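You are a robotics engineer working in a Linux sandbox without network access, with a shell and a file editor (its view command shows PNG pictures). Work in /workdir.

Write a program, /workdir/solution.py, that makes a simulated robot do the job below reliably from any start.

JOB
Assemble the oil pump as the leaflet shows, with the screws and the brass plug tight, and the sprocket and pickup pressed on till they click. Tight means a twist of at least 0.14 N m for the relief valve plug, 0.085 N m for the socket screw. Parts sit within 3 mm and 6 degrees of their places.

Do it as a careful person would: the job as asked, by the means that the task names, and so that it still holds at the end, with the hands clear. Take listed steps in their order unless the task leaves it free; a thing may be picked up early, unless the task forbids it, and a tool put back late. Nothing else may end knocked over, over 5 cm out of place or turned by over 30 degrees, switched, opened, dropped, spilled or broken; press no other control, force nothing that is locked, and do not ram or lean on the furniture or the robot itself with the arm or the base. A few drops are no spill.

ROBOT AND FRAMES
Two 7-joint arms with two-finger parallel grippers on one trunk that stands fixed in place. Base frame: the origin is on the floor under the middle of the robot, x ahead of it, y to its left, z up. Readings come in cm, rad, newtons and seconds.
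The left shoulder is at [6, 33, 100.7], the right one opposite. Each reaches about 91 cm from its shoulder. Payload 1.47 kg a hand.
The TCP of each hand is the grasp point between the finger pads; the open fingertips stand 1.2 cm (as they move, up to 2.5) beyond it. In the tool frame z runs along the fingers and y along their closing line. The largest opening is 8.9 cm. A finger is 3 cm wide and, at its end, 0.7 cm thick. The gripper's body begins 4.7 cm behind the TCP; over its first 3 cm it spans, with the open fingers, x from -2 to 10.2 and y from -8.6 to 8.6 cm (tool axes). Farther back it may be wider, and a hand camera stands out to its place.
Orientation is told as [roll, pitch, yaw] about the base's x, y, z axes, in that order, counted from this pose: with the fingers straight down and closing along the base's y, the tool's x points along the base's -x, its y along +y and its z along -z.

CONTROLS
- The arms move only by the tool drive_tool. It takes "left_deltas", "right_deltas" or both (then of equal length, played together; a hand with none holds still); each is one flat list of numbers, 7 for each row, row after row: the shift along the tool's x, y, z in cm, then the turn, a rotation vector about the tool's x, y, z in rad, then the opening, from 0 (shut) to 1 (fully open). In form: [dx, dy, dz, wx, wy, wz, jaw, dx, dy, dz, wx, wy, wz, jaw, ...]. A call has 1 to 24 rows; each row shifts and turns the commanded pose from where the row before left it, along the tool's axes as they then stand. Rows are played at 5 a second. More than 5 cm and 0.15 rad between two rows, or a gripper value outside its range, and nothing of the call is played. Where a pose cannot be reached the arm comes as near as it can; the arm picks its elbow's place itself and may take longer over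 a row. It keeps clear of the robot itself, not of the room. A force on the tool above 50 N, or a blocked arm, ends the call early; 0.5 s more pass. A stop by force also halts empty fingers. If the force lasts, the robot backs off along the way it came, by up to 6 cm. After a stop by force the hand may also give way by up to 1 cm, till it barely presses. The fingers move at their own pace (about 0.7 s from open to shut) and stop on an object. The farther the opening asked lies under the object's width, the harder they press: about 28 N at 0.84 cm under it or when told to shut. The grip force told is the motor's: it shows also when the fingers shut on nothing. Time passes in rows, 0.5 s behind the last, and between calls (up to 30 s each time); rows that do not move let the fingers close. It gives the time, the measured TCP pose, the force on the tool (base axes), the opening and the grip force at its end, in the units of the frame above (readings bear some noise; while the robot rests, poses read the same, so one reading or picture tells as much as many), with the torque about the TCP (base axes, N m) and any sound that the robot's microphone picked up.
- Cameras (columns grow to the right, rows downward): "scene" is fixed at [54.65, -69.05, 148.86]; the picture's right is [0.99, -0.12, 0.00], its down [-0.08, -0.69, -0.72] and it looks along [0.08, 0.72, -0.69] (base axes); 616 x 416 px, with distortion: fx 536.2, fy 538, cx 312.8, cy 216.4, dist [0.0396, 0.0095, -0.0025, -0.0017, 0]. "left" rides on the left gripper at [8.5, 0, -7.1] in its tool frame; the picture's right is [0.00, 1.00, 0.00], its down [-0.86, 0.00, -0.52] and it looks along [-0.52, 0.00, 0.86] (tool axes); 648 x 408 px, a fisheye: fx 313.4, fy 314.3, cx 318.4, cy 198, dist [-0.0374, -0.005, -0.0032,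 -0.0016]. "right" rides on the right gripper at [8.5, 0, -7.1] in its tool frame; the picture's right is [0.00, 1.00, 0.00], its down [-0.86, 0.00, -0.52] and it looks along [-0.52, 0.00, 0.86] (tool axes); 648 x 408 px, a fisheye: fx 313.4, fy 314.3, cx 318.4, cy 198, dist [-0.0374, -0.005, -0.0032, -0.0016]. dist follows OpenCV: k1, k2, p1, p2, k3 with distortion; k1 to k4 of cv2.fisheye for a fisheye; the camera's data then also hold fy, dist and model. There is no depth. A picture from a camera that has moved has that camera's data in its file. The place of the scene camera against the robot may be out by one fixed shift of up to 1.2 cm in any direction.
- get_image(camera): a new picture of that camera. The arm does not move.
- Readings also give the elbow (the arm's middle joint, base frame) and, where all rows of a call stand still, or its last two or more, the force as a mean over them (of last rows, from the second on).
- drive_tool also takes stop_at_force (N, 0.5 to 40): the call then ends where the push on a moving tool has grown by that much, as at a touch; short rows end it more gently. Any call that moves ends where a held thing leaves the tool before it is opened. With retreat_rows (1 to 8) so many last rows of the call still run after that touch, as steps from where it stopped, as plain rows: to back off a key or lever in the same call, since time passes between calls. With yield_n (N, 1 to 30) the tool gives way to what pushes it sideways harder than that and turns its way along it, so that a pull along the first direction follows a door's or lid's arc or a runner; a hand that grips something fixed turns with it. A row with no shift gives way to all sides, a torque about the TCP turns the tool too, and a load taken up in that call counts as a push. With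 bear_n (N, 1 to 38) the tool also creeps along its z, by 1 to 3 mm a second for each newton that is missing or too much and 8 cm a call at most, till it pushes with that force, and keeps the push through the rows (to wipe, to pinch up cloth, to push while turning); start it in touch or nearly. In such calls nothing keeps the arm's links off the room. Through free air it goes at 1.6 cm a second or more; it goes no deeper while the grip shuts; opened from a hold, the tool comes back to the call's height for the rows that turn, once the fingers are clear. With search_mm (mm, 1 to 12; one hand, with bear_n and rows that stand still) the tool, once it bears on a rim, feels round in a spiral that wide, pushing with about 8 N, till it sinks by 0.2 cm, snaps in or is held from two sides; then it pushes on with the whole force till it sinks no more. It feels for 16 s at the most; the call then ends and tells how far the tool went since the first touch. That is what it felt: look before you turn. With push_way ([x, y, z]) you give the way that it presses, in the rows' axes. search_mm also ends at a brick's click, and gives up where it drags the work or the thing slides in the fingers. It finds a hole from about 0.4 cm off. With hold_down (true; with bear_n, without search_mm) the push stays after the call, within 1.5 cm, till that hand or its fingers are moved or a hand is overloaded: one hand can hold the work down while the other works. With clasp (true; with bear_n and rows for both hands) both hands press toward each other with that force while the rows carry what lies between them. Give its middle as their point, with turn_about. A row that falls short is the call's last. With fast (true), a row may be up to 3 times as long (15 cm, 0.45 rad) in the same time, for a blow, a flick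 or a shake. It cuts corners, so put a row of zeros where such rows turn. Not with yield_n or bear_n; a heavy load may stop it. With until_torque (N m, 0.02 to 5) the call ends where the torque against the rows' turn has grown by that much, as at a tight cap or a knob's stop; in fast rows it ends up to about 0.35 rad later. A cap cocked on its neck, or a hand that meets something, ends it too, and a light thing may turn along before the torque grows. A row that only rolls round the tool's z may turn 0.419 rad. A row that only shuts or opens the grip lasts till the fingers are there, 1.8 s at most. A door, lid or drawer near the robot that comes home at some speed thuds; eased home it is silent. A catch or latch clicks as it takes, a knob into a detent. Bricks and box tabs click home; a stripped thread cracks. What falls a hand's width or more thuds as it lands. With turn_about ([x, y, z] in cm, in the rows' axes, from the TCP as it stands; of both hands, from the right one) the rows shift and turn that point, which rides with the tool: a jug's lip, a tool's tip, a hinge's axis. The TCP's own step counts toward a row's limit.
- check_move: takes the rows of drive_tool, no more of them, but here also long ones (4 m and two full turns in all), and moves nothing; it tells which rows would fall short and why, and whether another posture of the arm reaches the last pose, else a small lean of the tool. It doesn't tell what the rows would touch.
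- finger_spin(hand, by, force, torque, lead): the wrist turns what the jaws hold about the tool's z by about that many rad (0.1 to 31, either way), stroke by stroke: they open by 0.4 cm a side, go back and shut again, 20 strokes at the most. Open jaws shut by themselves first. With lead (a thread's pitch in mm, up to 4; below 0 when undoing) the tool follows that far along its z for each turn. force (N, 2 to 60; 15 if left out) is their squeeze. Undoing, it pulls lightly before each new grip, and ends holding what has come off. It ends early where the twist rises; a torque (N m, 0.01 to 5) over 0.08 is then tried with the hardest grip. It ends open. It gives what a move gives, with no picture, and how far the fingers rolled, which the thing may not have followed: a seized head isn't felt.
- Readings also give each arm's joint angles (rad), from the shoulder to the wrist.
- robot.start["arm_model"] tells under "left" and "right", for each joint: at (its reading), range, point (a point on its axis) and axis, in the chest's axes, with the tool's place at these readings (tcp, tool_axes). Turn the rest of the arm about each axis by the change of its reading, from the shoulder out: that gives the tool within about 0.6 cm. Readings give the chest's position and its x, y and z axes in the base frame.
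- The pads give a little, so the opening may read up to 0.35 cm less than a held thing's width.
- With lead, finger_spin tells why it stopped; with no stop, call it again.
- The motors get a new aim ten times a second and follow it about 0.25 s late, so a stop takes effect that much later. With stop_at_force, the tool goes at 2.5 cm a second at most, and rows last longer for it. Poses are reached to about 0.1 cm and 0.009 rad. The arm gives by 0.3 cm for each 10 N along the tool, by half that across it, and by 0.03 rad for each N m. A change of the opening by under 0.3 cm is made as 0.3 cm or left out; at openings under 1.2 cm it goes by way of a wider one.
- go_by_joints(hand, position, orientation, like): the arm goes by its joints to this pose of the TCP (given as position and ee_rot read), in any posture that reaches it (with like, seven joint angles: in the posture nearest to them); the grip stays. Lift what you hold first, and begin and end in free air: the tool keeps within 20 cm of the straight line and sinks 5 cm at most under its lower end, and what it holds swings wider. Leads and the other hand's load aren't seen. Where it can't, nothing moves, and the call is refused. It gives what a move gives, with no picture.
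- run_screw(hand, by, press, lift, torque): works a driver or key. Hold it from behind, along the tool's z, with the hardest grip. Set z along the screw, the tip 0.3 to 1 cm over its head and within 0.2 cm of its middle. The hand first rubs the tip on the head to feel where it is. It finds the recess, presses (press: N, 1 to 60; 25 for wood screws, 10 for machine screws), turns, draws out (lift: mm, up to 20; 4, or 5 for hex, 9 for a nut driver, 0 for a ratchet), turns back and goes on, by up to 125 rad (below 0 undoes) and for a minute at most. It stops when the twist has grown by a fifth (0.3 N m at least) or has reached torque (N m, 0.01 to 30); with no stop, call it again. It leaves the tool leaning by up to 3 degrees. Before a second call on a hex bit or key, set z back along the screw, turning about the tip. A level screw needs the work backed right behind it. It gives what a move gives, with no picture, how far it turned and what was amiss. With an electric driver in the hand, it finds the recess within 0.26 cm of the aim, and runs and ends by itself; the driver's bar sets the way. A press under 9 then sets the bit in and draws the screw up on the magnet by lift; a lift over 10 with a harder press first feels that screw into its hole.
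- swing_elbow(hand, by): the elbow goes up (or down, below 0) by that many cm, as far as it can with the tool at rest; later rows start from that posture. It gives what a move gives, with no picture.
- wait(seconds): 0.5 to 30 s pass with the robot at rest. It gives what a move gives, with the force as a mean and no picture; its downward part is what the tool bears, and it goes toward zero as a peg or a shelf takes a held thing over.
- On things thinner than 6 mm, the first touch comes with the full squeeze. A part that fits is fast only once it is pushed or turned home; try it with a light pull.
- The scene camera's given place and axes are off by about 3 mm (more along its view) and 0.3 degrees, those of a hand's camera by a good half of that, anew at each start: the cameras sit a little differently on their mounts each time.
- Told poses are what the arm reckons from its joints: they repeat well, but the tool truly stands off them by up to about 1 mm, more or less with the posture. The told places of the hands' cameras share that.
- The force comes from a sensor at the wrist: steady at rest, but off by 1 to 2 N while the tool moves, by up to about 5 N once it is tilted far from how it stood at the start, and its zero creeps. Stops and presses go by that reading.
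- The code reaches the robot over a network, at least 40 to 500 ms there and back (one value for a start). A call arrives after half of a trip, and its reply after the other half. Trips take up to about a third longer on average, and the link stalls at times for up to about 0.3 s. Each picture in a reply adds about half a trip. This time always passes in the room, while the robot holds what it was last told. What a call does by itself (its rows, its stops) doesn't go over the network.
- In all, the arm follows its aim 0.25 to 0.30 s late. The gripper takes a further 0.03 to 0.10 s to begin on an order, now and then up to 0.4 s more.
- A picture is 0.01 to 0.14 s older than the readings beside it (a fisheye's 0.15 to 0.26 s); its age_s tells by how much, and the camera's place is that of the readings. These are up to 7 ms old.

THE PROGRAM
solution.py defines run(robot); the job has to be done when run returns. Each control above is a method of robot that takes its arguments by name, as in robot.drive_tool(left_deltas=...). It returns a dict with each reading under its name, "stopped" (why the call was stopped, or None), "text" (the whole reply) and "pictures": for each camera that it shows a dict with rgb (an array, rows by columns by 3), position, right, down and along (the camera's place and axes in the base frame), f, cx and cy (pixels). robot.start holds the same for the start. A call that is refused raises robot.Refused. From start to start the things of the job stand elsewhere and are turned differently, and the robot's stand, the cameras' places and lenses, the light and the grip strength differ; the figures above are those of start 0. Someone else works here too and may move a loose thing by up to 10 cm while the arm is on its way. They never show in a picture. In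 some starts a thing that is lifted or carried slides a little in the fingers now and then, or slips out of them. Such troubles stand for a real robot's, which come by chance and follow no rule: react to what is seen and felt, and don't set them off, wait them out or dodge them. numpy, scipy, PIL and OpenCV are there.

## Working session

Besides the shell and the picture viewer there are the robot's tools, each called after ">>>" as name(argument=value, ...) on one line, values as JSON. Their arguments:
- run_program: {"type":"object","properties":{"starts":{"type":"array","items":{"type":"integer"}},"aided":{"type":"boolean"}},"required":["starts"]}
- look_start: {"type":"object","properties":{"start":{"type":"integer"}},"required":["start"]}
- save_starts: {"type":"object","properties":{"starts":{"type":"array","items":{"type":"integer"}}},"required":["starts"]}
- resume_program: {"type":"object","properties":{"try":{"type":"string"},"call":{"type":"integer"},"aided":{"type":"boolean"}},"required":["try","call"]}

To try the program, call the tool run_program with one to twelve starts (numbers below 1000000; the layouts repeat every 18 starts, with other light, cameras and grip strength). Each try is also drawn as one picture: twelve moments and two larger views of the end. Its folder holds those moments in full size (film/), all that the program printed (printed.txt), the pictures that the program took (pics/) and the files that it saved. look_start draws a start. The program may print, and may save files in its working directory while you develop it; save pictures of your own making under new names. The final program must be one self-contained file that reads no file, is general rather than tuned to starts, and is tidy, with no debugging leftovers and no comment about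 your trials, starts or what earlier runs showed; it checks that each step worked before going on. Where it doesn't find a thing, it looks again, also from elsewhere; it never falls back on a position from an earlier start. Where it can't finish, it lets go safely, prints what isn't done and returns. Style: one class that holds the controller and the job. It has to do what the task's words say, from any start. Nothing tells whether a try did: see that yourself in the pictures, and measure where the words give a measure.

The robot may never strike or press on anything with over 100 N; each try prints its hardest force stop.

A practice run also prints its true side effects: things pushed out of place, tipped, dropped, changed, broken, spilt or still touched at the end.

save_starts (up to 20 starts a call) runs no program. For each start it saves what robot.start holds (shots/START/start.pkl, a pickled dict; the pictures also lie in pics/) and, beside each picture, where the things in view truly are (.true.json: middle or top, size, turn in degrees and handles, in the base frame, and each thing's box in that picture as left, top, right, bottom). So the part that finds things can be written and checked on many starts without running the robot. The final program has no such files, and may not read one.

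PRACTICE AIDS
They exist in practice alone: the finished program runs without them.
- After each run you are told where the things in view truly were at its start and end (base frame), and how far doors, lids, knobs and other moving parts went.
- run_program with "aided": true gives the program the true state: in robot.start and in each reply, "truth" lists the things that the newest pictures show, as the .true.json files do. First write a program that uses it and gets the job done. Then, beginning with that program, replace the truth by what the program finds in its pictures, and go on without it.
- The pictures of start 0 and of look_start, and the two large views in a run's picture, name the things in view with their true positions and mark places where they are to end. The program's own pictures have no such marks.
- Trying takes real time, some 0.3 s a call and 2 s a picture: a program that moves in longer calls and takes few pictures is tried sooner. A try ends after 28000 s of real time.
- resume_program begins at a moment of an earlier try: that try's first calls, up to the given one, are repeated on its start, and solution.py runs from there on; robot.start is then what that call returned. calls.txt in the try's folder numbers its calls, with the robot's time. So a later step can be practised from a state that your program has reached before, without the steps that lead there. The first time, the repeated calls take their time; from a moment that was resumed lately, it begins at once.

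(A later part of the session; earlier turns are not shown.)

```bash
cd /workdir/dev && sed -n 950,1344p p3_job.py
```

```text
                self.pick(hand, part, plan)
                return self.put_back(hand) if plan.proper else self.lay_down(hand, plan.opening)
        if self.on_housing(part.middle, 0.5):
            return self.tip_housing()
        if not self.strayed(1.0, 0.1):
            raise RuntimeError(f"the {name} lies where no hand gets at it")
        self.bring_housing("right")

    def lift_hands(self):
        """Takes both hands up out of the work; a hand that has no part opens first."""
        self.call("wait", seconds=0.5)
        for hand in ("right", "left"):
            if self.held[hand]:
                self.shift(hand, 3.5 * UP, 0.4)
            elif self.pose(hand)[0][2] < BENCH_GUESS + 15:
                self.let_go(hand, self.opening[hand] or min(self.width(hand) + 1.5, FULL_OPEN), 5.0)

    def empty_hands(self):
        for hand in SIDE:
            if self.held[hand]:
                try:
                    self.put_back(hand)
                except RuntimeError:
                    if self.held[hand]:
                        self.shift(hand, 2.0 * UP, 0.4)
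                        self.lay_down(hand, self.width(hand) + 0.8)

    def withdraw(self):
        self.lift_hands()
        self.empty_hands()
        for hand in SIDE:
            self.rest(hand)

    def regroup(self):
        """Brings the bench and the arms back into a known state after a step has gone wrong."""
        self.lift_hands()
        self.wake()
        if self.work_place is None:
            return self.where.clear()
        self.survey([name for name in ("housing", *RACKS) if name not in self.where])
        self.spot(nearer_hand(self.where["housing"]), "housing", anew=True)
        for name in LOOSE:
            if name in self.where:
                self.glance(nearer_hand(self.where[name]), name)
        self.empty_hands()
        self.wake()
        for _ in range(6):
            for name in self.strays():
                self.recover(name)
                self.wake()
        if self.strays():
            raise RuntimeError(f"the {self.strays()[0]} does not get back to its place")
        self.doubts, self.tippings = [], 0
        self.clear_lane()

    # ---------------------------------------------------------------- fitting

    def height(self, hand, local, thing="housing"):
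        return self.point(hand, local)[2] - self.where[thing][2]

    def insert(self, hand, hole, mouth, depth, turn=0.0, lodged=None, thing="housing"):
        """Lowers the held part's foot by depth from the height mouth into a hole of a thing, or onto a shaft.
        Where it does not go in by lodged, it is lifted and tried again a little to the side."""
        held, lodged = self.held[hand], depth / 2 if lodged is None else lodged

        def target(z, tries=0):
            pose = self.where[thing]
            aside = 0.085 * np.sqrt(tries) * heading(2.4 * tries)
            return poise(hand, held, at(pose, hole + aside, z), pose[3] + turn)

        def entered():
            return mouth - self.height(hand, held.foot, thing)

        self.last_hole = hole if thing == "housing" else None
        for count in (5, 20):
            if thing == "housing":
                self.approach(hand, thing, lambda: target(max(mouth, DECK) + 1.0), fitting=True)
            else:
                self.travel(hand, target(mouth + 1.0))
            floor = self.where[thing][2] + mouth - depth + 0.1
            for tries in range(count):
                self.shift(hand, target(mouth + 0.3, tries).goal - self.point(hand, held.foot), 0.4, stop_at_force=8)
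                self.settle(hand, target(mouth + 0.3, tries).goal, held.foot)
                self.shift(hand, (entered() - depth) * UP, 0.15, stop_at_force=4)
                if entered() < lodged:
                    self.press(hand, held.foot, 9 if thing == "housing" else 4, floor, wiggle=0.14)
                if entered() >= lodged:
                    if entered() < depth - 0.2 and thing == "housing":
                        self.press(hand, held.foot, 14, floor)
                    return
                self.shift(hand, (entered() + 0.3) * UP, 0.3)
            if count < 10 and (held.name == "key" or abs(held.axes[2, 2]) > 0.9):
                self.gauge(hand, self.where[thing][3] + turn)
        raise RuntimeError(f"the {held.name} does not go into its place")

    def leave(self, hand, hole, opening):
        """Lets go of the part that has been fitted."""
        held = self.held[hand]
        dragged = (self.point(hand, held.foot) - at(self.where["housing"], hole))[:2]
        if np.linalg.norm(dragged) > 0.3:
            self.where["housing"] = self.where["housing"] + np.append(dragged, [0, 0])
        self.fitted.append((held.name, hole, TOPS[held.name] - tallness(held.name)))
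        self.last_hole = None
        self.shift(hand, 0.1 * UP)
        self.let_go(hand, opening)

    def push_home(self, hand, hole, top, limit, across=0.0, thing="housing"):
        """Pushes on a fitted part with the shut fingertips; gives how far its top stands above the height top."""
        def target():
            pose = self.where[thing]
            return aim(at(pose, hole, top + 1.6), in_range(hand, pose, pose[3]), local=local)

        local = np.array([across, 0, fingertip(0)])
        if np.linalg.norm(self.point(hand, local) - target().goal) > 9:
            self.opening[hand] = FULL_OPEN
            self.approach(hand, thing, lambda: raised(target(), 4.0 if thing == "housing" else 0))
        self.opening[hand] = 0
        self.travel(hand, target())
        if not self.shift(hand, -2.1 * UP, 0.15, stop_at_force=4) and limit:
            self.press(hand, local, limit, self.where[thing][2] + top - 0.4)
        excess = self.height(hand, local, thing) - top
        self.shift(hand, 2.0 * UP)
        return excess

    def check_seat(self, hand, excess):
        """Takes the part that was fitted last for not fitted if it stands off its seat; one that is stuck too
        high is gripped again."""
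        if abs(excess) < 0.3:
            return
        name, hole, z = self.fitted.pop()
        pose, (axis, height, width) = self.where["housing"], GRIPS[name]
        self.last_place = origin = at(pose, hole, z + excess)
        if excess > 0:
            target = aim(at(np.append(origin, pose[3]), axis, height), in_range(hand, pose, pose[3]), local=[0, 0, fingertip(width)])
            self.set_opening(hand, width + 0.9)
            self.descend(hand, target)
            self.grip(hand, name, origin, spin(pose[3]), target.goal, width)
            self.shift(hand, 1.0 * UP, 0.2)
        raise RuntimeError(f"the {name} stands {excess:+.1f} cm off its seat")

    def set_up(self):
        middle = (self.where["pin rack"] + self.where["screw rack"]) / 2
        self.work_place = np.array([middle[0] - 1.5, middle[1] + 1.35, middle[2], -PI / 2])
        self.bring_housing("right")
        for hand in ("right", "left"):
            self.calibrate(hand)

    def fit_spindle(self):
        if not self.has("spindle"):
            self.take_racked("left", "spindle", -PI / 2, -1.0)
            self.insert("left", IDLER_AXIS, FLOOR, 0.8)
            self.leave("left", IDLER_AXIS, 1.55)
        self.check_seat("left", self.push_home("left", IDLER_AXIS, TOPS["spindle"], 0, -1.0))

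    def fit_idler(self):
        hand = "left"
        if not self.has("idler gear"):
            hand = self.fetch("idler gear")
            self.insert(hand, IDLER_AXIS, DECK, 1.1)
            self.leave(hand, IDLER_AXIS, 4.6)
        self.check_seat(hand, self.push_home(hand, IDLER_AXIS, DECK, 6, -1.0))

    def fit_drive_gear(self):
        if not self.has("drive gear"):
            self.take_racked("left", "drive gear", -PI / 2)
            self.shift("left", 1.0 * UP)
            self.inspect("left", gear_teeth((0, 0), 3.0), [0.15, 0.03, 0.03, 0.2, 0, 0],
                         [[0, 0, 0, turn, 0, 0] for turn in (0, TOOTH_PITCH / 3, -TOOTH_PITCH / 3)])
            self.insert("left", DRIVE_AXIS, DECK - 0.8, 2.1, TOOTH_PITCH / 2, lodged=1.7)
            self.leave("left", DRIVE_AXIS, 2.2)
        self.check_seat("left", self.push_home("left", DRIVE_AXIS, SHAFT_TOP, 12))

    def fit_dowel(self, hole):
        across = -0.85 if hole[0] > 0 else 0.0
        if not self.has("dowel", hole):
            self.take_racked("left", "dowel", -PI / 2, across)
            self.insert("left", hole, DECK, 0.8, lodged=0.22)
            self.leave("left", hole, 1.4)
        self.check_seat("left", self.push_home("left", hole, TOPS["dowel"], 42, 1.3 * across))

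    def fit_in_tower(self, name, depth):
        if not self.has(name):
            self.take_racked("left", name, -PI / 2)
            self.insert("left", TOWER_AXIS, TOWER_TOP, depth)
            self.leave("left", TOWER_AXIS, 1.9)
        if self.push_home("left", TOWER_AXIS, TOWER_TOP, 8) > 0.3:
            raise RuntimeError(f"the {name} is stuck in the tower's mouth")

    def fit_plug(self):
        def over_plug(z):
            pose = self.where["housing"]
            return aim(at(pose, TOWER_AXIS, PLUG_TOP + z), outward("right", pose), local=[0, 0, fingertip(2.4)])

        self.hold_housing()
        if self.has("plug"):
            self.opening["right"] = 4.0
            self.approach("right", "housing", lambda: over_plug(2.5))
            self.descend("right", over_plug(-0.9))
        else:
            self.take_racked("right", "plug", -2 * PI / 3)
            self.insert("right", TOWER_AXIS, TOWER_TOP, 0.1, -PI / 2, lodged=-0.7)
            self.fitted.append(("plug", TOWER_AXIS, PLUG_TOP - 2.1))
            self.held["right"] = None
        for _ in range(3):
            self.call("finger_spin", hand="right", by=22, force=15, torque=0.06, lead=2.0)
            if self.state["stopped"]:
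                break
        self.set_opening("right", 0)
        tight = self.width("right") > 2.0 and self.twist("right", np.zeros(3), PLUG_TWIST)
        self.let_go("right", 3.6)
        self.rest("right")
        self.let_go("left", FULL_OPEN, 7.0)
        excess = self.push_home("left", TOWER_AXIS, PLUG_TOP, 0)
        if not tight and abs(excess) > 0.4:
            self.check_seat("left", excess)
        if not tight or abs(excess) > 0.3:
            raise RuntimeError("the plug is not tight on its seat")

    def lower_cover(self, hand):
        def target(back, z):
            pose = self.where["housing"]
            return poise(hand, held, at(pose, (-back, 0), z), pose[3])

        held, self.last_hole = self.held[hand], (0, 0)
        for _ in range(3):
            self.approach(hand, "housing", lambda: target(9.0, SHAFT_TOP + 0.9), fitting=True)
            self.inspect(hand, OUTLINES["cover"], [0.3, 0.1, 0.2, 0.1, 0.02, 0.05])
            self.follow(hand, [target(0, SHAFT_TOP + 0.9), target(0, SHAFT_TOP + 0.3)], 2.0, stop_at_force=15)
            bore = held.foot + held.axes @ np.append(DRIVE_AXIS, 0)
            self.settle(hand, at(self.where["housing"], DRIVE_AXIS, SHAFT_TOP + 0.3), bore)
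            for _ in range(4):
                self.shift(hand, (DECK - self.height(hand, bore)) * UP, 0.15, stop_at_force=4)
                if self.height(hand, bore) > DECK + 0.15:
                    self.press(hand, bore, 10, self.where["housing"][2] + DECK + 0.1)
            if self.height(hand, bore) < DECK + 0.6:
                self.leave(hand, (0, 0), 3.2)
                return self.shift(hand, 2.0 * UP)
            self.shift(hand, (SHAFT_TOP + 0.9 - self.height(hand, bore)) * UP, 0.3)
        raise RuntimeError("the cover does not go over the shaft and the dowels")

    def fit_cover(self):
        hand = "left"
        if not self.has("cover"):
            hand = self.fetch("cover")
            self.lower_cover(hand)
        if abs(self.push_home(hand, (1.7, 1.0), DECK + LID, 20)) > 0.3:
            raise RuntimeError("the cover does not lie flat on the housing")

    def set_screw(self, hole):
        if not self.has("screw", hole):
            self.take_racked("right", "screw", PI, -0.8 * np.sign(hole[1]))
            self.insert("right", hole, DECK + LID, 0.85, -PI / 2)
            self.leave("right", hole, 1.5)
        self.check_seat("right", self.push_home("right", hole, SCREW_TOP, 0, -0.8 * np.sign(hole[0])))

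    def run_down(self, hole):
        """Spins a screw down its thread, with the shut fingertips pressed on its head, for as long as it sinks."""
        hand, local, tops = "right", np.array([0, 0, fingertip(0)]), [SCREW_TOP]

        def target(z):
            place = at(self.where["housing"], hole, z)
            return aim(place, outward(hand, place) + 2.4, local=local)

        self.opening[hand] = FULL_OPEN
        self.approach(hand, "housing", lambda: target(SCREW_TOP + 4.5), fitting=True)
        self.opening[hand] = 0
        self.travel(hand, target(SCREW_TOP + 1.6))
        while len(tops) < 4 or DECK + LID < tops[-1] < tops[-3] - 0.07:
            self.roll(hand, [(-STROKE / 2 - self.wrist(hand)) / 14] * 14 + [0], local)
            self.settle(hand, target(tops[-1] + 0.3).goal, local)
            self.roll(hand, [0] * 5 + [STROKE / 15] * 15 + [0], local, bear_n=4.5)
            tops.append(self.height(hand, local))
            self.shift(hand, 0.9 * UP, 0.5)
        if abs(tops[-1] - HEAD_TOP) > 0.3:
            raise RuntimeError("the screw does not run down onto the cover")

    def ready_key(self, hand):
        """Has the key in the hand with its tip measured. One that has slid far out of the fingers is taken anew."""
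        for _ in range(4):
            if not self.held[hand]:
                self.take_racked(hand, "key", -PI / 2, KEY_SEAT[0])
            self.gauge(hand, self.where["key block"][3])
            if self.held[hand].foot[2] < KEY_SEAT[2] + 0.9:
                return
            self.put_back(hand)
        raise RuntimeError("the key does not stay in the fingers")

    def tighten_screw(self, hole):
        """Sets the key on a screw, each time a little more aside, and turns till it has dropped in and the twist is there."""
        hand, height = "right", HEAD_TOP

        def target():
            place = at(self.where["housing"], hole + aside, SCREW_TOP + 0.4)
            return aim(place, outward(hand, place) + 1.6, local=tip)

        for tries in range(16):
            if not self.held[hand] or tries % 4 == 3 or abs(height - HEAD_TOP) > 0.3:
                self.ready_key(hand)
            tip, aside = self.held[hand].foot, self.key_aside + 0.11 * np.sqrt(tries % 8) * heading(2.4 * tries)
            self.approach(hand, "housing", target, fitting=True)
            self.settle(hand, target().goal - 0.4 * UP, tip)
            free = self.roll(hand, [0] * 4 + [0.15] * 16 + [0], tip, bear_n=4, until_torque=0.06)
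            height = self.height(hand, tip)
            tight = not free and self.twist(hand, tip, SCREW_TWIST)
            self.shift(hand, (1.4 + max(DECK + LID - height, 0)) * UP, 0.4)
            if tight:
                self.key_aside = aside
                return
        raise RuntimeError("the screw does not get tight")

    def return_key(self):
        if self.held["right"]:
            self.put_back("right")
        if self.stock["key"] and abs(self.push_home("right", (0, 0), HOLE_FLOOR["key block"] + tallness("key"), 0,
                                                    thing="key block")) > 0.4:
            self.stock["key"].pop()
        if not self.stock["key"]:
            raise RuntimeError("the key is not in its block")

    def snap_home(self, hand, name, hole):
        """Presses a part on till it has clicked."""
        for _ in range(2):
            if self.snaps or self.push_home(hand, hole, TOPS[name], 46) > 0.5:
                break
        if not self.snaps:
            self.check_seat(hand, self.push_home(hand, hole, TOPS[name], 0) - 0.2)
            raise RuntimeError(f"the {name} has not clicked home")

    def fit_sprocket(self):
        hand = "right"
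        if not self.has("sprocket"):
            hand, self.snaps = self.fetch("sprocket"), 0
            self.insert(hand, DRIVE_AXIS, SHAFT_TOP, 1.05, -PI / 2)
            self.leave(hand, DRIVE_AXIS, 3.2)
        self.snap_home(hand, "sprocket", DRIVE_AXIS)

    def fit_pickup(self):
        if not self.has("pickup"):
            self.take_racked("right", "pickup", PI)
            self.snaps = 0
            self.insert("right", PICKUP_AXIS, DECK + 1.6, 1.15, -PI / 2)
            self.leave("right", PICKUP_AXIS, 4.3)
        self.snap_home("right", "pickup", PICKUP_AXIS)

    def wake(self):
        """Unwinds each empty arm into the posture from which the whole bench is in easy reach."""
        for hand in ("right", "left"):
            if not self.held[hand]:
                if self.pose(hand)[0][2] < 95:
                    self.rest(hand)
                self.call("go_by_joints", hand=hand, position=[45.0, 28.0 * SIDE[hand], 100.0], orientation=[0.0, 0.0, PI],
                          like=REST_JOINTS)

    def steps(self):
        return [("ready the arms", self.wake), ("find the parts", self.survey), ("set up the housing", self.set_up),
                ("fit the spindle", self.fit_spindle), ("fit the idler gear", self.fit_idler),
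                ("fit the drive gear", self.fit_drive_gear),
                *[(f"fit dowel {k + 1}", partial(self.fit_dowel, hole)) for k, hole in enumerate(DOWEL_HOLES)],
                ("fit the plunger", partial(self.fit_in_tower, "plunger", 0.95)),
                ("fit the spring", partial(self.fit_in_tower, "spring", 1.1)),
                ("screw in the plug", self.fit_plug), ("fit the cover", self.fit_cover),
                *[(f"set screw {k + 1}", partial(self.set_screw, hole)) for k, hole in enumerate(SCREW_HOLES)],
                *[(f"run down screw {k + 1}", partial(self.run_down, hole)) for k, hole in enumerate(SCREW_HOLES)],
                *[(f"tighten screw {k + 1}", partial(self.tighten_screw, hole)) for k, hole in enumerate(SCREW_HOLES)],
                ("put the key back", self.return_key),
                ("press on the sprocket", self.fit_sprocket), ("press in the pickup", self.fit_pickup),
                ("take the hands clear", self.withdraw)]

    def attempt(self, title, step):
        """Does a step, and after a mishap puts things in order and does it again; tells whether it is done."""
        for tries in range(6):
            try:
                if tries:
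                    self.regroup()
                step()
                return True
            except (RuntimeError, self.robot.Refused) as mishap:
                print(f"{title}: {mishap}")
        return False

    def work(self):
        steps = self.steps()
        while steps and self.attempt(*steps[0]):
            steps.pop(0)
        if not steps:
            return print("The pump is assembled.")
        try:
            self.withdraw()
        except (RuntimeError, self.robot.Refused) as mishap:
            print(f"letting go: {mishap}")
        print("Not done: " + "; ".join(title for title, _ in steps))


def run(robot):
    PumpAssembly(robot).work()
```

```bash
cd /workdir/dev && cat p1_geom.py p2b_fallen.py
```

```text
"""Assembles the gear oil pump of the leaflet with two arms and their hand cameras.

Lengths are in cm, angles in rad, forces in N. Each thing has a frame on its vertical axis;
a pose is (x, y, z, yaw) of that frame.
"""
from functools import partial
from itertools import islice, product
from types import SimpleNamespace

import cv2
import numpy as np
from scipy.optimize import least_squares
from scipy.spatial.transform import Rotation

PI = np.pi
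UP = np.array([0.0, 0.0, 1.0])

# The robot.
SIDE = {"left": 1, "right": -1}
FULL_OPEN = 8.89
MAX_STRETCH, FULL_STRETCH = 63.3, 63.6
WRIST_RANGE = 2.95
PITCHES = np.radians([0, 18, -18, 30, -30, 45, 60, 72])
REST_JOINTS = [0.28, -0.28, -0.13, 2.23, -0.04, 1.19, 0.16]
BENCH_GUESS, BENCH_EDGE = 74.0, 48.0

# The pump, in the housing's frame: x points at the relief valve tower, z counts from the bench.
FLOOR, DECK, TOWER_TOP, LID = 1.2, 3.4, 5.3, 0.8
SHAFT_TOP, PLUG_TOP, SCREW_TOP, HEAD_TOP = 7.4, 6.75, 5.4, 4.75
TOPS = {"spindle": 3.3, "idler gear": DECK, "drive gear": SHAFT_TOP, "dowel": 4.8, "plunger": 2.3, "spring": 4.5,
        "plug": PLUG_TOP, "cover": 6.1, "screw": SCREW_TOP, "sprocket": 7.8, "pickup": 10.0}
IDLER_AXIS, DRIVE_AXIS, TOWER_AXIS = (1.62, 0.0), (-1.62, 0.0), (6.6, 0.0)
PICKUP_AXIS = (1.42, -2.1)
DOWEL_HOLES = [(4.4, 0.0), (-4.4, 0.0)]
SCREW_HOLES = [(4.3, 2.5), (-4.3, -2.5), (-4.3, 2.5), (4.3, -2.5)]
TOOTH_PITCH = 2 * PI / 10
PLUG_TWIST, SCREW_TWIST = 0.22, 0.15
STROKE = 5 * PI / 3
KEY_SEAT = np.array([-0.4, 0.0, 9.8])

# The racks and the key's block, each in its own frame.
HOLE_FLOOR = {"pin rack": 0.7, "screw rack": 0.7, "key block": 0.5}
PIN_RACK = {"spindle": [(-2.5, -4.0)], "dowel": [(-2.5, 0.5), (-2.5, 4.5)], "drive gear": [(2.5, -4.0)],
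            "spring": [(2.5, 0.5)], "plunger": [(2.5, 4.5)]}
SCREW_RACK = {"screw": [(-2.6, 5.4), (-2.6, 1.8), (-2.6, -1.8), (-2.6, -5.4)], "plug": [(2.4, 4.8)],
              "pickup": [(2.4, -0.4)]}
RACKS = {"pin rack": PIN_RACK, "screw rack": SCREW_RACK, "key block": {"key": [(0.0, 0.0)]}}
RACK_OF = {part: rack for rack, layout in RACKS.items() for part in layout}
LOOSE, WHEELS = ("idler gear", "cover", "sprocket"), ("idler gear", "sprocket")
REVERSIBLE = ("spindle", "dowel", "plunger", "spring", "idler gear")

# The shape of each thing, as upright boxes with round corners: (middle, half sides, rounding, bottom, top).
SHAPES = {
    "housing": [((0, 0), (4.7, 2.9), 0.5, 0, DECK), (TOWER_AXIS, (0, 0), 1.3, 0, TOWER_TOP)],
    "cover": [((0, 0), (4.7, 2.9), 0.5, 0, LID), (DRIVE_AXIS, (0, 0), 1.2, 0, 2.7), (PICKUP_AXIS, (0, 0), 1.0, 0, 1.6)],
    "pin rack": [((0, 0), (4.8, 6.8), 0, 0, 1.5)],
    "screw rack": [((0, 0), (4.8, 7.3), 0, 0, 1.5)],
    "key block": [((0, 0), (2.5, 2.5), 0, 0, 4.0)],
    "key": [((0, 0), (0, 0), 0.23, 0, 8.8), ((0, 0), (0, 2.8), 0.8, 8.8, 10.4)],
    **{name: [((0, 0), (0, 0), *step) for step in steps] for name, steps in {
        "spindle": [(0.6, 0, 3.0)], "dowel": [(0.4, 0, 2.4)], "plunger": [(0.6, 0, 1.8)], "spring": [(0.6, 0, 2.2)],
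        "idler gear": [(1.92, 0, 2.2)], "drive gear": [(0.6, 0, 7.0), (1.92, 0.8, 3.0)],
        "sprocket": [(1.85, 0, 0.4), (1.15, 0, 1.6)], "screw": [(0.25, 0, 1.7), (0.5, 1.7, 2.2)],
        "plug": [(0.6, 0, 0.7), (1.39, 0.7, 2.1)], "pickup": [(0.6, 0, 4.9), (1.2, 4.9, 5.6), (1.7, 5.6, 6.4)]}.items()}}

# How each part is gripped: the axis in its frame, the fingertips' height there, and the width between the pads.
GRIPS = {"spindle": ((0, 0), 2.3, 1.2), "dowel": ((0, 0), 1.5, 0.8), "plunger": ((0, 0), 1.1, 1.2),
         "spring": ((0, 0), 1.3, 1.2), "drive gear": ((0, 0), 5.0, 1.2), "plug": ((0, 0), 1.0, 2.4),
         "screw": ((0, 0), 1.65, 0.95), "pickup": ((0, 0), 5.65, 3.4), "key": ((0, 0), 7.3, 1.6),
         "idler gear": ((0, 0), 1.3, 3.7), "sprocket": ((0, 0), 0.6, 2.3), "cover": (DRIVE_AXIS, 1.1, 2.4)}


def tallness(name):
    return max(top for *_, top in SHAPES[name])


def unit(v):
    return v / np.linalg.norm(v, axis=-1, keepdims=True)


def wrap(angle, period=2 * PI):
    return (angle + period / 2) % period - period / 2


def heading(angle):
    return np.stack([np.cos(angle), np.sin(angle)], -1)


def spin(yaw):
    c, s = np.cos(yaw), np.sin(yaw)
    return np.array([[c, -s, 0], [s, c, 0], [0, 0, 1]])


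def at(pose, xy, z=0.0):
    """The place of a point that is given in a thing's frame."""
    return pose[:3] + spin(pose[3]) @ np.array([xy[0], xy[1], z])


def attitude(yaw, lean=(0, 0)):
    """The axes of a tool that points down, turned by yaw and then leant towards the vector lean."""
    return Rotation.from_rotvec([lean[1], -lean[0], 0]).as_matrix() @ spin(yaw) @ np.diag([-1.0, 1.0, -1.0])


def fingertip(width):
    """How far the fingertips stand beyond the TCP at this opening."""
    return np.sqrt(5.5 ** 2 - (width / 2 - 0.9) ** 2) - 3.0


# An outline is an array of edge points. Each row holds the place, the edge's direction, its
# outward normal, and the sign of the change in brightness along that normal (0: any change).

def outline(xy, normals, z, sign):
    n = len(xy)
    normals = np.c_[normals, np.zeros(n)]
    return np.c_[xy, np.full(n, z), np.cross(UP, normals), normals, np.full(n, sign)]


def ring(centre, radius, z, count, sign=0, start=0.0, sweep=2 * PI):
    out = heading(start + (np.arange(count) + 0.5) / count * sweep)
    return outline(np.add(centre, radius * out), out, z, sign)


def polygon(corners, z, gap, margin, sign=0, centre=(0, 0)):
    """The sides of a counterclockwise polygon without their ends."""
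    sides = []
    for a, b in zip(corners, np.roll(corners, -1, 0)):
        length, way = np.linalg.norm(b - a), unit(b - a)
        steps = np.linspace(margin, length - margin, max(2, round(length / gap)))
        sides.append(outline(centre + a + steps[:, None] * way, np.tile([way[1], -way[0]], (len(steps), 1)), z, sign))
    return np.vstack(sides)


def box(half_x, half_y, z, gap=0.6, sign=0):
    return polygon(np.array([[1, 1], [-1, 1], [-1, -1], [1, -1]]) * [half_x, half_y], z, gap, 0.6, sign)


def hexagon(centre, z):
    return polygon(1.386 * heading(np.arange(6) * PI / 3), z, 0.25, 0.2, centre=centre)


def teeth(centre, z, count, flank):
    """Both flanks of each tooth; flank lists (radius, half thickness) from the root outwards."""
    flank = np.array(flank)
    middle, way = (flank[1:] + flank[:-1]) / 2, unit(flank[1:] - flank[:-1])
    edges = []
    for k in range(count):
        turn = spin(2 * PI * k / count)[:2, :2]
        for mirror in ([1, 1], [1, -1]):
            edges.append(outline(centre + middle * mirror @ turn.T, way[:, ::-1] * [-1, 1] * mirror @ turn.T, z, 0))
    return np.vstack(edges)


def gear_teeth(centre, z):
    return teeth(centre, z, 10, [(1.3, 0.22), (1.48, 0.245), (1.66, 0.22), (1.84, 0.13)])


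def holes(centres, radius, z, count):
    return np.vstack([ring(centre, radius, z, count, 1) for centre in centres])


def plate(z):
    return np.vstack([box(5.21, 3.41, z), holes(SCREW_HOLES, 0.295, z, 10), holes(DOWEL_HOLES, 0.39, z, 12)])


def cover(z):
    return np.vstack([plate(z + LID), holes([DRIVE_AXIS], 0.6, z + 2.63, 14), holes([PICKUP_AXIS], 0.6, z + 1.53, 14)])


OUTLINES = {
    "housing": np.vstack([plate(DECK), ring(IDLER_AXIS, 1.947, DECK, 12, 1, -PI / 2, PI),
                          ring(DRIVE_AXIS, 1.947, DECK, 12, 1, PI / 2, PI), holes([TOWER_AXIS], 0.62, TOWER_TOP, 14),
                          ring(TOWER_AXIS, 1.29, TOWER_TOP, 16)]),
    "cover": cover(0.0),
    "idler gear": np.vstack([gear_teeth((0, 0), 2.2), ring((0, 0), 0.6, 2.2, 24, 1)]),
    "sprocket": np.vstack([teeth((0, 0), 0.42, 14, [(1.58, 0.19), (1.78, 0.07)]), ring((0, 0), 0.61, 1.5, 20, 1),
                           ring((0, 0), 1.11, 1.53, 14)]),
    **{name: np.vstack([box(*SHAPES[name][0][1], z, 0.35) for z in (0, tallness(name))]) for name in RACKS},
}

# What stands in the racks at the start tells them from each other and shows which way they face.
CONTENTS = {
    "pin rack": np.vstack([ring(PIN_RACK["drive gear"][0], 1.75, 3.7, 20), holes(PIN_RACK["spring"], 0.58, 2.6, 16),
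                           holes(PIN_RACK["plunger"], 0.58, 2.3, 16), ring(PIN_RACK["spindle"][0], 0.58, 3.6, 10)]
                          + [ring(centre, 0.4, 3.0, 8) for centre in PIN_RACK["dowel"]]),
    "screw rack": np.vstack([holes(SCREW_RACK["screw"], 0.5, 2.8, 12), hexagon(SCREW_RACK["plug"][0], 2.8),
                             ring(SCREW_RACK["pickup"][0], 1.66, 7.05, 24)]),
    "key block": box(0.8, 3.55, 10.3, 0.3),
}
SYMMETRY = {"idler gear": TOOTH_PITCH, "sprocket": 2 * PI / 14, "key block": PI}


# A part that has fallen is found by its silhouette against the wood. It is taken as a set of rods,
# and it may be turned in any way.

def rods(name):
    """The start, end and radius of each rod of a part, in its frame."""
    found = []
    for middle, half, rounding, bottom, top in SHAPES[name]:
        if any(half):
            radius, length = (top - bottom) / 2, half[1] + rounding
            side = half[0] + rounding - radius
            found += [(np.array([x, -length, top - radius]), np.array([x, length, top - radius]), radius)
                      for x in np.linspace(-side, side, int(1.3 * side / radius) + 1)]
        else:
            found.append((np.append(middle, bottom), np.append(middle, top), rounding))
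    return found


def skin(name):
    """Points all over a part, in its frame."""
    points = []
    for start, end, radius in rods(name):
        across = np.linalg.svd([end - start])[2][1:]
        points += [centre + radius * heading(np.arange(8) * PI / 4) @ across
                   for centre in np.linspace(start, end, int(np.linalg.norm(end - start) / 0.8) + 2)]
    return np.vstack(points)


def level_grid(centre, span, cell, z):
    steps = np.arange(-span, span + cell / 2, cell)
    return np.stack(np.meshgrid(centre[0] + steps, centre[1] + steps, [z], indexing="ij"), -1)[:, :, 0]


def strangers(view, name, blocks):
    """The view as a picture of 1 where the part's colour shows and -1 where it does not. It is 0 where the given
    blocks may hide the part or be taken for it, and on patches much too large to be the part."""
    light = np.log(view.image + 4)
    colour = light - light[..., 1:2] * np.float32([1, 0, 1])
    bench = np.vstack([level_grid((62, y), 12, 0.5, BENCH_GUESS) for y in (-14, 14)])
    wood = sample(SimpleNamespace(image=colour), project(view, bench))[in_sight(view, bench)]
    red, bright, blue = np.moveaxis(colour - np.median(wood, 0), -1, 0)
    green, brass, orange = (-red - 0.39) / 0.06, (-blue - 1.3 * red - 0.28) / 0.06, (0.2 * bright - blue - 0.24) / 0.06
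    grey, dark, no_shadow = (blue - 0.1 * bright - 0.17) / 0.06, (-bright - 1.25) / 0.2, (blue - red + 0.36) / 0.1
    black, steel = np.maximum(grey, dark), np.maximum(grey, np.minimum(dark, no_shadow))
    shade = {"spring": green, "plug": brass, "plunger": brass, "screw": black, "key": np.maximum(orange, black)}.get(name, steel)
    image, way = np.clip(shade, -1, 1).astype(np.float32), heading(np.arange(16) * PI / 8 + 0.1)
    vivid = np.maximum(image, 0) * (name in ("spring", "plug", "plunger"))
    for pose, half, rounding, bottom, top in blocks:
        corners = [at(pose, xy, z) for xy in np.sign(way) * half + way * (rounding + 0.15) for z in (bottom, top + 0.1)]
        cv2.fillConvexPoly(image, cv2.convexHull(np.rint(project(view, np.array(corners))).astype(np.int32)), 0)
    image = np.where(image == 0, vivid, image)
    area = np.sort(np.ptp(skin(name), axis=0))[1:].prod() * (view.focal[0] / (view.origin[2] - BENCH_GUESS - 2)) ** 2
    _, patches, measures, _ = cv2.connectedComponentsWithStats((image > 0.3).astype(np.uint8), connectivity=4)
    large = (patches > 0) & (measures[patches, cv2.CC_STAT_AREA] > min(4 * area, 1.5 * area + 3000))
    image[(cv2.dilate(large.astype(np.uint8), np.ones((7, 7), np.uint8)) > 0) & (image > -0.5)] = 0
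    return SimpleNamespace(**{**vars(view), "image": image})


def evidence(mask, grid):
    """What a picture of strangers shows on a grid of points, as far as the bench is behind them."""
    behind = mask.origin + (grid - mask.origin) * (mask.origin[2] - BENCH_GUESS) / (mask.origin[2] - grid[..., 2:])
    on_bench = ((behind[..., :2] > [BENCH_EDGE + 0.3, -35.0]) & (behind[..., :2] < [84.0, 33.0])).all(-1)
    return sample(mask, project(mask, grid)) * in_sight(mask, grid) * on_bench


def seeds(masks, name, centre, span, count):
    """The places at which the views agree best that the part is there."""
    grids = np.array([level_grid(centre, span, 0.2, BENCH_GUESS + height) for height in (0.5, 1.2, 2.0, 2.9, 4.0, 6.0)])
    blur = min(np.sort(np.ptp(skin(name), axis=0))[1] + 0.3, 3.0)
    votes = np.array([cv2.GaussianBlur(sum(evidence(mask, grid) for mask in masks), (0, 0), blur) for grid in grids])
    found = []
    while len(found) < count and votes.max() > 0.15 * len(masks):
        found.append(grids[np.unravel_index(votes.argmax(), votes.shape)])
        votes[np.linalg.norm((grids - found[-1])[..., :2], axis=-1) < 1.8] = -9
    return found


def covered(eye, points, name, origins, turns, margin=0.0):
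    """For each trial pose of a part, which of the points it hides from the eye."""
    ahead = unit(points.mean(0) - eye)
    axes = np.linalg.svd([ahead])[2][1:].T

    def flat(places):
        return ((places - eye) @ axes / ((places - eye) @ ahead)[:, None]).astype(np.float32)

    spots, hidden = flat(points).T, False
    for start, end, radius in rods(name):
        starts, ends = origins + turns.apply(start), origins + turns.apply(end)
        ray, a, b = (starts + ends) / 2 - eye, flat(starts), flat(ends)
        way, depth = unit(b - a + 1e-9), (ray @ ahead)[:, None].astype(np.float32)
        end_on = abs((unit(ends - starts) * unit(ray)).sum(1))[:, None].astype(np.float32)
        along, across = (abs(w @ spots - (w * (a + b) / 2).sum(1)[:, None]) for w in (way, way[:, ::-1] * np.float32([1, -1])))
        radius *= 0.92 if radius > 1.3 and name != "pickup" else 1.0
        beyond = np.maximum(along - np.linalg.norm(b - a, axis=1)[:, None] / 2 - margin / depth, 0) / (end_on + 0.02)
        hidden = hidden | (beyond ** 2 + across ** 2 < ((radius + margin) / depth) ** 2)
    return hidden


def rested(surface, middles, turns, ground, step):
    """Trial poses, let down onto the ground and tipped over till they lie still. The points of surface count
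    from the part's centre of mass; ground(points) gives the height of what lies below. Also tells which
    of the poses rest on one level."""
    tips = np.vstack([np.c_[heading(np.arange(6) * PI / 3), np.zeros(6)], np.zeros(3)])[::-1]
    for angle in step * np.array([1, 1, 0.6, 0.35, 0.2, 0.1]):
        trials = Rotation.from_rotvec(angle * tips).as_matrix()[:, None] @ turns
        outside = middles[:, None] + surface @ trials.swapaxes(-1, -2)
        rises = (ground(outside) - outside[..., 2]).max(-1) + 0.06 * angle * tips.any(1)[:, None]
        turns, middles = trials[rises.argmin(0), np.arange(len(middles))], middles + rises.min(0)[:, None] * UP
    outside = middles[:, None] + surface @ turns.swapaxes(-1, -2)
    below = np.ma.masked_where(outside[..., 2] > ground(outside) + 0.15, ground(outside))
    return middles, Rotation.from_matrix(turns), (below.max(1) - below.min(1)).filled(1) < 0.2


def silhouette_fit(masks, name, seed, ground):
    """The resting pose near seed in which a part covers the most of its colour and the least wood, found by
    breeding trial poses."""
    surface, random = skin(name), np.random.default_rng(0)
    middle, size = np.average(surface, 0, np.hypot(surface[:, 0], surface[:, 1])), np.ptp(surface, axis=0).max()
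    grid = level_grid(seed, 0.8 * size + 1.5, (size + 2.5) / 40, seed[2])
    points, patches = grid.reshape(-1, 3), [(mask.origin, evidence(mask, grid).ravel()) for mask in masks]
    middles = seed + random.normal(0, 0.2 * size, (1200, 3))
    turns = Rotation.concatenate([Rotation.identity(150), Rotation.random(1050, 0)])
    for spread in 0.8 ** np.arange(16):
        middles, turns, level = rested(surface - middle, middles, turns.as_matrix(), ground, 0.03 + 0.3 * spread)
        origins = middles - turns.apply(middle)
        score = sum(covered(eye, points, name, origins, turns).astype(np.float32) @ values for eye, values in patches)
        best = np.argsort(-score - 0.12 * abs(score) * level)[:int(8 + 70 * spread)]
        origin, turn, centre, parents = origins[best[:1]], turns[best[:1]], middles[best[0]], np.resize(best, 300)
        noise = random.normal(0, spread, (300, 6)) * (np.arange(300) >= len(best))[:, None]
        middles, turns = middles[parents] + 0.12 * size * noise[:, :3], Rotation.from_rotvec(0.45 * noise[:, 3:]) * turns[parents]
    met, total = 0, 1e-6
    for eye, values in patches:
        inside, around = (covered(eye, points, name, origin, turn, margin)[0] for margin in (0, 0.6))
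        met += np.maximum(values[inside], 0).sum()
        total += (0.3 + 0.7 * abs(values[inside])).sum() + np.maximum(values[around & ~inside], 0).sum()
    return SimpleNamespace(name=name, origin=origin[0], axes=turn[0].as_matrix(), middle=centre, merit=met / total)
```

```bash
cd /workdir/dev && cat e18.py e18b.py | head -120; cat full.py; grep "DROP\|TIP\|tipped\|!!\|round\[" ../runs/042_start126/log.txt | cut -c1-200 | tail -40
```

```text
class Drop(Dev):
    def __init__(s, robot):
        super().__init__(robot); s.drop = SimpleNamespace(todo=set(DROPS), rng=np.random.default_rng(int(abs(robot.start['left_position'][0]) * 100)))
    def fall(s, hand, hole):
        h = s.held[hand]
        if h.name not in s.drop.todo: return
        s.drop.todo.remove(h.name); r = s.drop.rng; pose = s.where['housing']
        xy = np.array([r.uniform(-3, 2.5), r.uniform(-1, 1) * (1 if h.name in ('spindle', 'idler gear', 'drive gear') else 2)])
        if h.name == 'cover': xy = np.array([r.uniform(-3, 0), r.uniform(-1, 1)])
        s.travel(hand, poise(hand, h, at(pose, xy, 4.6), pose[3] + (0 if hand == 'left' else -PI / 2)), hover=True)
        s.held[hand] = None; s.last_hole = hole; s.last_place = s.pose(hand)[0]
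        s.set_opening(hand, s.width(hand) + 1.2); s.shift(hand, 3 * UP); v = s.snap(hand, 'dropped')
        print('DROP', h.name, xy, [((np.array(t['centre']) - pose[:3]) @ spin(pose[3]), t['tilt']) for t in s.state.get('truth') or [] if t['name'] == s.TN.get(h.name, h.name)])
        raise RuntimeError('dropped ' + h.name)
    def insert(s, hand, hole, mouth, depth, turn=0.0, lodged=None, thing='housing'):
        if thing == 'housing': s.fall(hand, hole)
        super().insert(hand, hole, mouth, depth, turn, lodged, thing)
    def lower_cover(s, hand):
        s.fall(hand, (0, 0)); super().lower_cover(hand)
class Drop(Dev):
    def __init__(s, robot):
        super().__init__(robot); s.drop = SimpleNamespace(todo=set(DROPS), rng=np.random.default_rng(int(abs(robot.start['left_position'][0]) * 100)))
    def fall(s, hand, hole):
        h = s.held[hand]
        if h.name not in s.drop.todo: return
        s.drop.todo.remove(h.name); r = s.drop.rng; pose = s.where['housing']
        xy = np.array([r.uniform(-3, 2.5), r.uniform(-1, 1) * (1 if h.name in ('spindle', 'idler gear', 'drive gear') else 2)])
        if h.name == 'cover': xy = np.array([r.uniform(-3, 0), r.uniform(-1, 1)])
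        s.travel(hand, poise(hand, h, at(pose, xy, 4.6), pose[3] + (0 if hand == 'left' else -PI / 2)), hover=True)
        s.held[hand] = None; s.last_hole = hole; s.last_place = s.pose(hand)[0]
        s.set_opening(hand, s.width(hand) + 1.2); s.shift(hand, 3 * UP); v = s.snap(hand, 'dropped')
        print('DROP', h.name, xy, [((np.array(t['centre']) - pose[:3]) @ spin(pose[3]), t['tilt']) for t in s.state.get('truth') or [] if t['name'] == s.TN.get(h.name, h.name)])
        raise RuntimeError('dropped ' + h.name)
    def insert(s, hand, hole, mouth, depth, turn=0.0, lodged=None, thing='housing'):
        if thing == 'housing': s.fall(hand, hole)
        super().insert(hand, hole, mouth, depth, turn, lodged, thing)
    def lower_cover(s, hand):
        s.fall(hand, (0, 0)); super().lower_cover(hand)
DROPS=['spindle','idler gear','drive gear','dowel','plunger','spring']
def run(robot, J=Drop, last=10):
    j=J(robot); j.restore(); import sys,io
    out=sys.stdout; sys.stdout=open('log.txt','w',buffering=1); end='ALL DONE'; t0=j.state['clock']; mis=[]
    for k,(name,step) in enumerate(j.steps()):
        if k<j.done or k>=last: continue
        print('##',name)
        for tries in range(6):
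            try:
                if tries: j.regroup()
                step(); break
            except Exception as e:
                mis.append('%s: %s (%d)'%(name,e,j.n)); print('!!',mis[-1],[(t.name,t.lineno) for t in traceback.extract_tb(e.__traceback__)])
                if not isinstance(e,(RuntimeError,robot.Refused)) or j.state['clock']-t0>6000: tries=9; break
        else: tries=9
        if tries==9: end='FAIL'; break
        j.done=k+1; j.mark(str(k+1))
    print(end); sys.stdout=out; print(end,mis)
def run(robot, J=Dev, last=99):
    j=J(robot); j.restore(); import sys,io
    out=sys.stdout; sys.stdout=open('log.txt','w',buffering=1); end='ALL DONE'; t0=j.state['clock']; mis=[]
    for k,(name,step) in enumerate(j.steps()):
        if k<j.done or k>=last: continue
        print('##',name)
        for tries in range(6):
            try:
                if tries: j.regroup()
                step(); break
            except Exception as e:
                mis.append('%s: %s (%d)'%(name,e,j.n)); print('!!',mis[-1],[(t.name,t.lineno) for t in traceback.extract_tb(e.__traceback__)])
                if not isinstance(e,(RuntimeError,robot.Refused)) or j.state['clock']-t0>3000: tries=9; break
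        else: tries=9
        if tries==9: end='FAIL'; break
        j.done=k+1; j.mark(str(k+1))
    print(end); sys.stdout=out; print(end,mis)
   round[703] drive gear [71.  0. 75.] 0.00
   round[713] drive gear [ 57. -21.  75.] 0.00
   round[723] drive gear [ 71. -21.  75.] 0.00
   round[733] drive gear [57. 20. 75.] 0.00
   round[743] drive gear [71. 20. 75.] 0.00
   TIP
!! fit the drive gear: the left hand met something on its way down (749) [('run', 1979), ('regroup', 1486), ('recover', 1427), ('recover_unseen', 1415), ('tip_housing', 1944), ('tip_housing', 1192), (
   round[779] drive gear [59.77 -3.44 75.  ] 0.00
   round[789] drive gear [57.  0. 75.] 0.07 [68.8  19.16 77.28] tilt 63 TRUE ([59.9, -3.5, 80.8], 0)
   round[799] drive gear [71.  0. 75.] 0.00
   round[809] drive gear [ 57. -21.  75.] 0.00
   round[819] drive gear [ 71. -21.  75.] 0.00
   round[829] drive gear [57. 20. 75.] 0.00
   round[839] drive gear [71. 20. 75.] 0.00
   TIP
!! fit the drive gear: the left hand met something on its way down (845) [('run', 1979), ('regroup', 1486), ('recover', 1427), ('recover_unseen', 1415), ('tip_housing', 1944), ('tip_housing', 1192), (
   round[875] drive gear [59.77 -3.44 75.  ] 0.00
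   round[885] drive gear [57.  0. 75.] 0.10 [68.72 19.19 77.3 ] tilt 63 TRUE ([59.9, -3.5, 80.8], 0)
   round[895] drive gear [71.  0. 75.] 0.00
   round[905] drive gear [ 57. -21.  75.] 0.00
   round[915] drive gear [ 71. -21.  75.] 0.00
   round[925] drive gear [57. 20. 75.] 0.00
   round[935] drive gear [71. 20. 75.] 0.00
!! fit the drive gear: the left hand did not get hold of the drive gear (949) [('run', 1980), ('fit_drive_gear', 1602), ('take_racked', 1011), ('grip', 1896), ('grip', 940)]
   round[979] drive gear [63.9 14.4 75. ] 0.00
   round[989] drive gear [57. 20. 75.] 0.00
   round[999] drive gear [71. 20. 75.] 0.00
   round[1009] drive gear [57.  0. 75.] 0.03 [69.48 19.08 77.45] tilt 83 TRUE ([59.9, -3.5, 80.8], 0)
   round[1019] drive gear [71.  0. 75.] 0.00
   round[1029] drive gear [ 57. -21.  75.] 0.00
   round[1039] drive gear [ 71. -21.  75.] 0.00
!! fit the drive gear: the left hand did not get hold of the drive gear (1054) [('run', 1980), ('fit_drive_gear', 1602), ('take_racked', 1011), ('grip', 1896), ('grip', 940)]
   round[1084] drive gear [63.93 14.4  75.  ] 0.00
   round[1094] drive gear [57. 20. 75.] 0.00
   round[1104] drive gear [71. 20. 75.] 0.00
   round[1114] drive gear [57.  0. 75.] 0.00 [69.55 19.42 76.5 ] tilt 90 TRUE ([59.9, -3.5, 80.8], 0)
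   round[1124] drive gear [71.  0. 75.] 0.00
   round[1134] drive gear [ 57. -21.  75.] 0.00
   round[1144] drive gear [ 71. -21.  75.] 0.00
!! fit the drive gear: the left hand did not get hold of the drive gear (1158) [('run', 1980), ('fit_drive_gear', 1602), ('take_racked', 1011), ('grip', 1896), ('grip', 940)]
```

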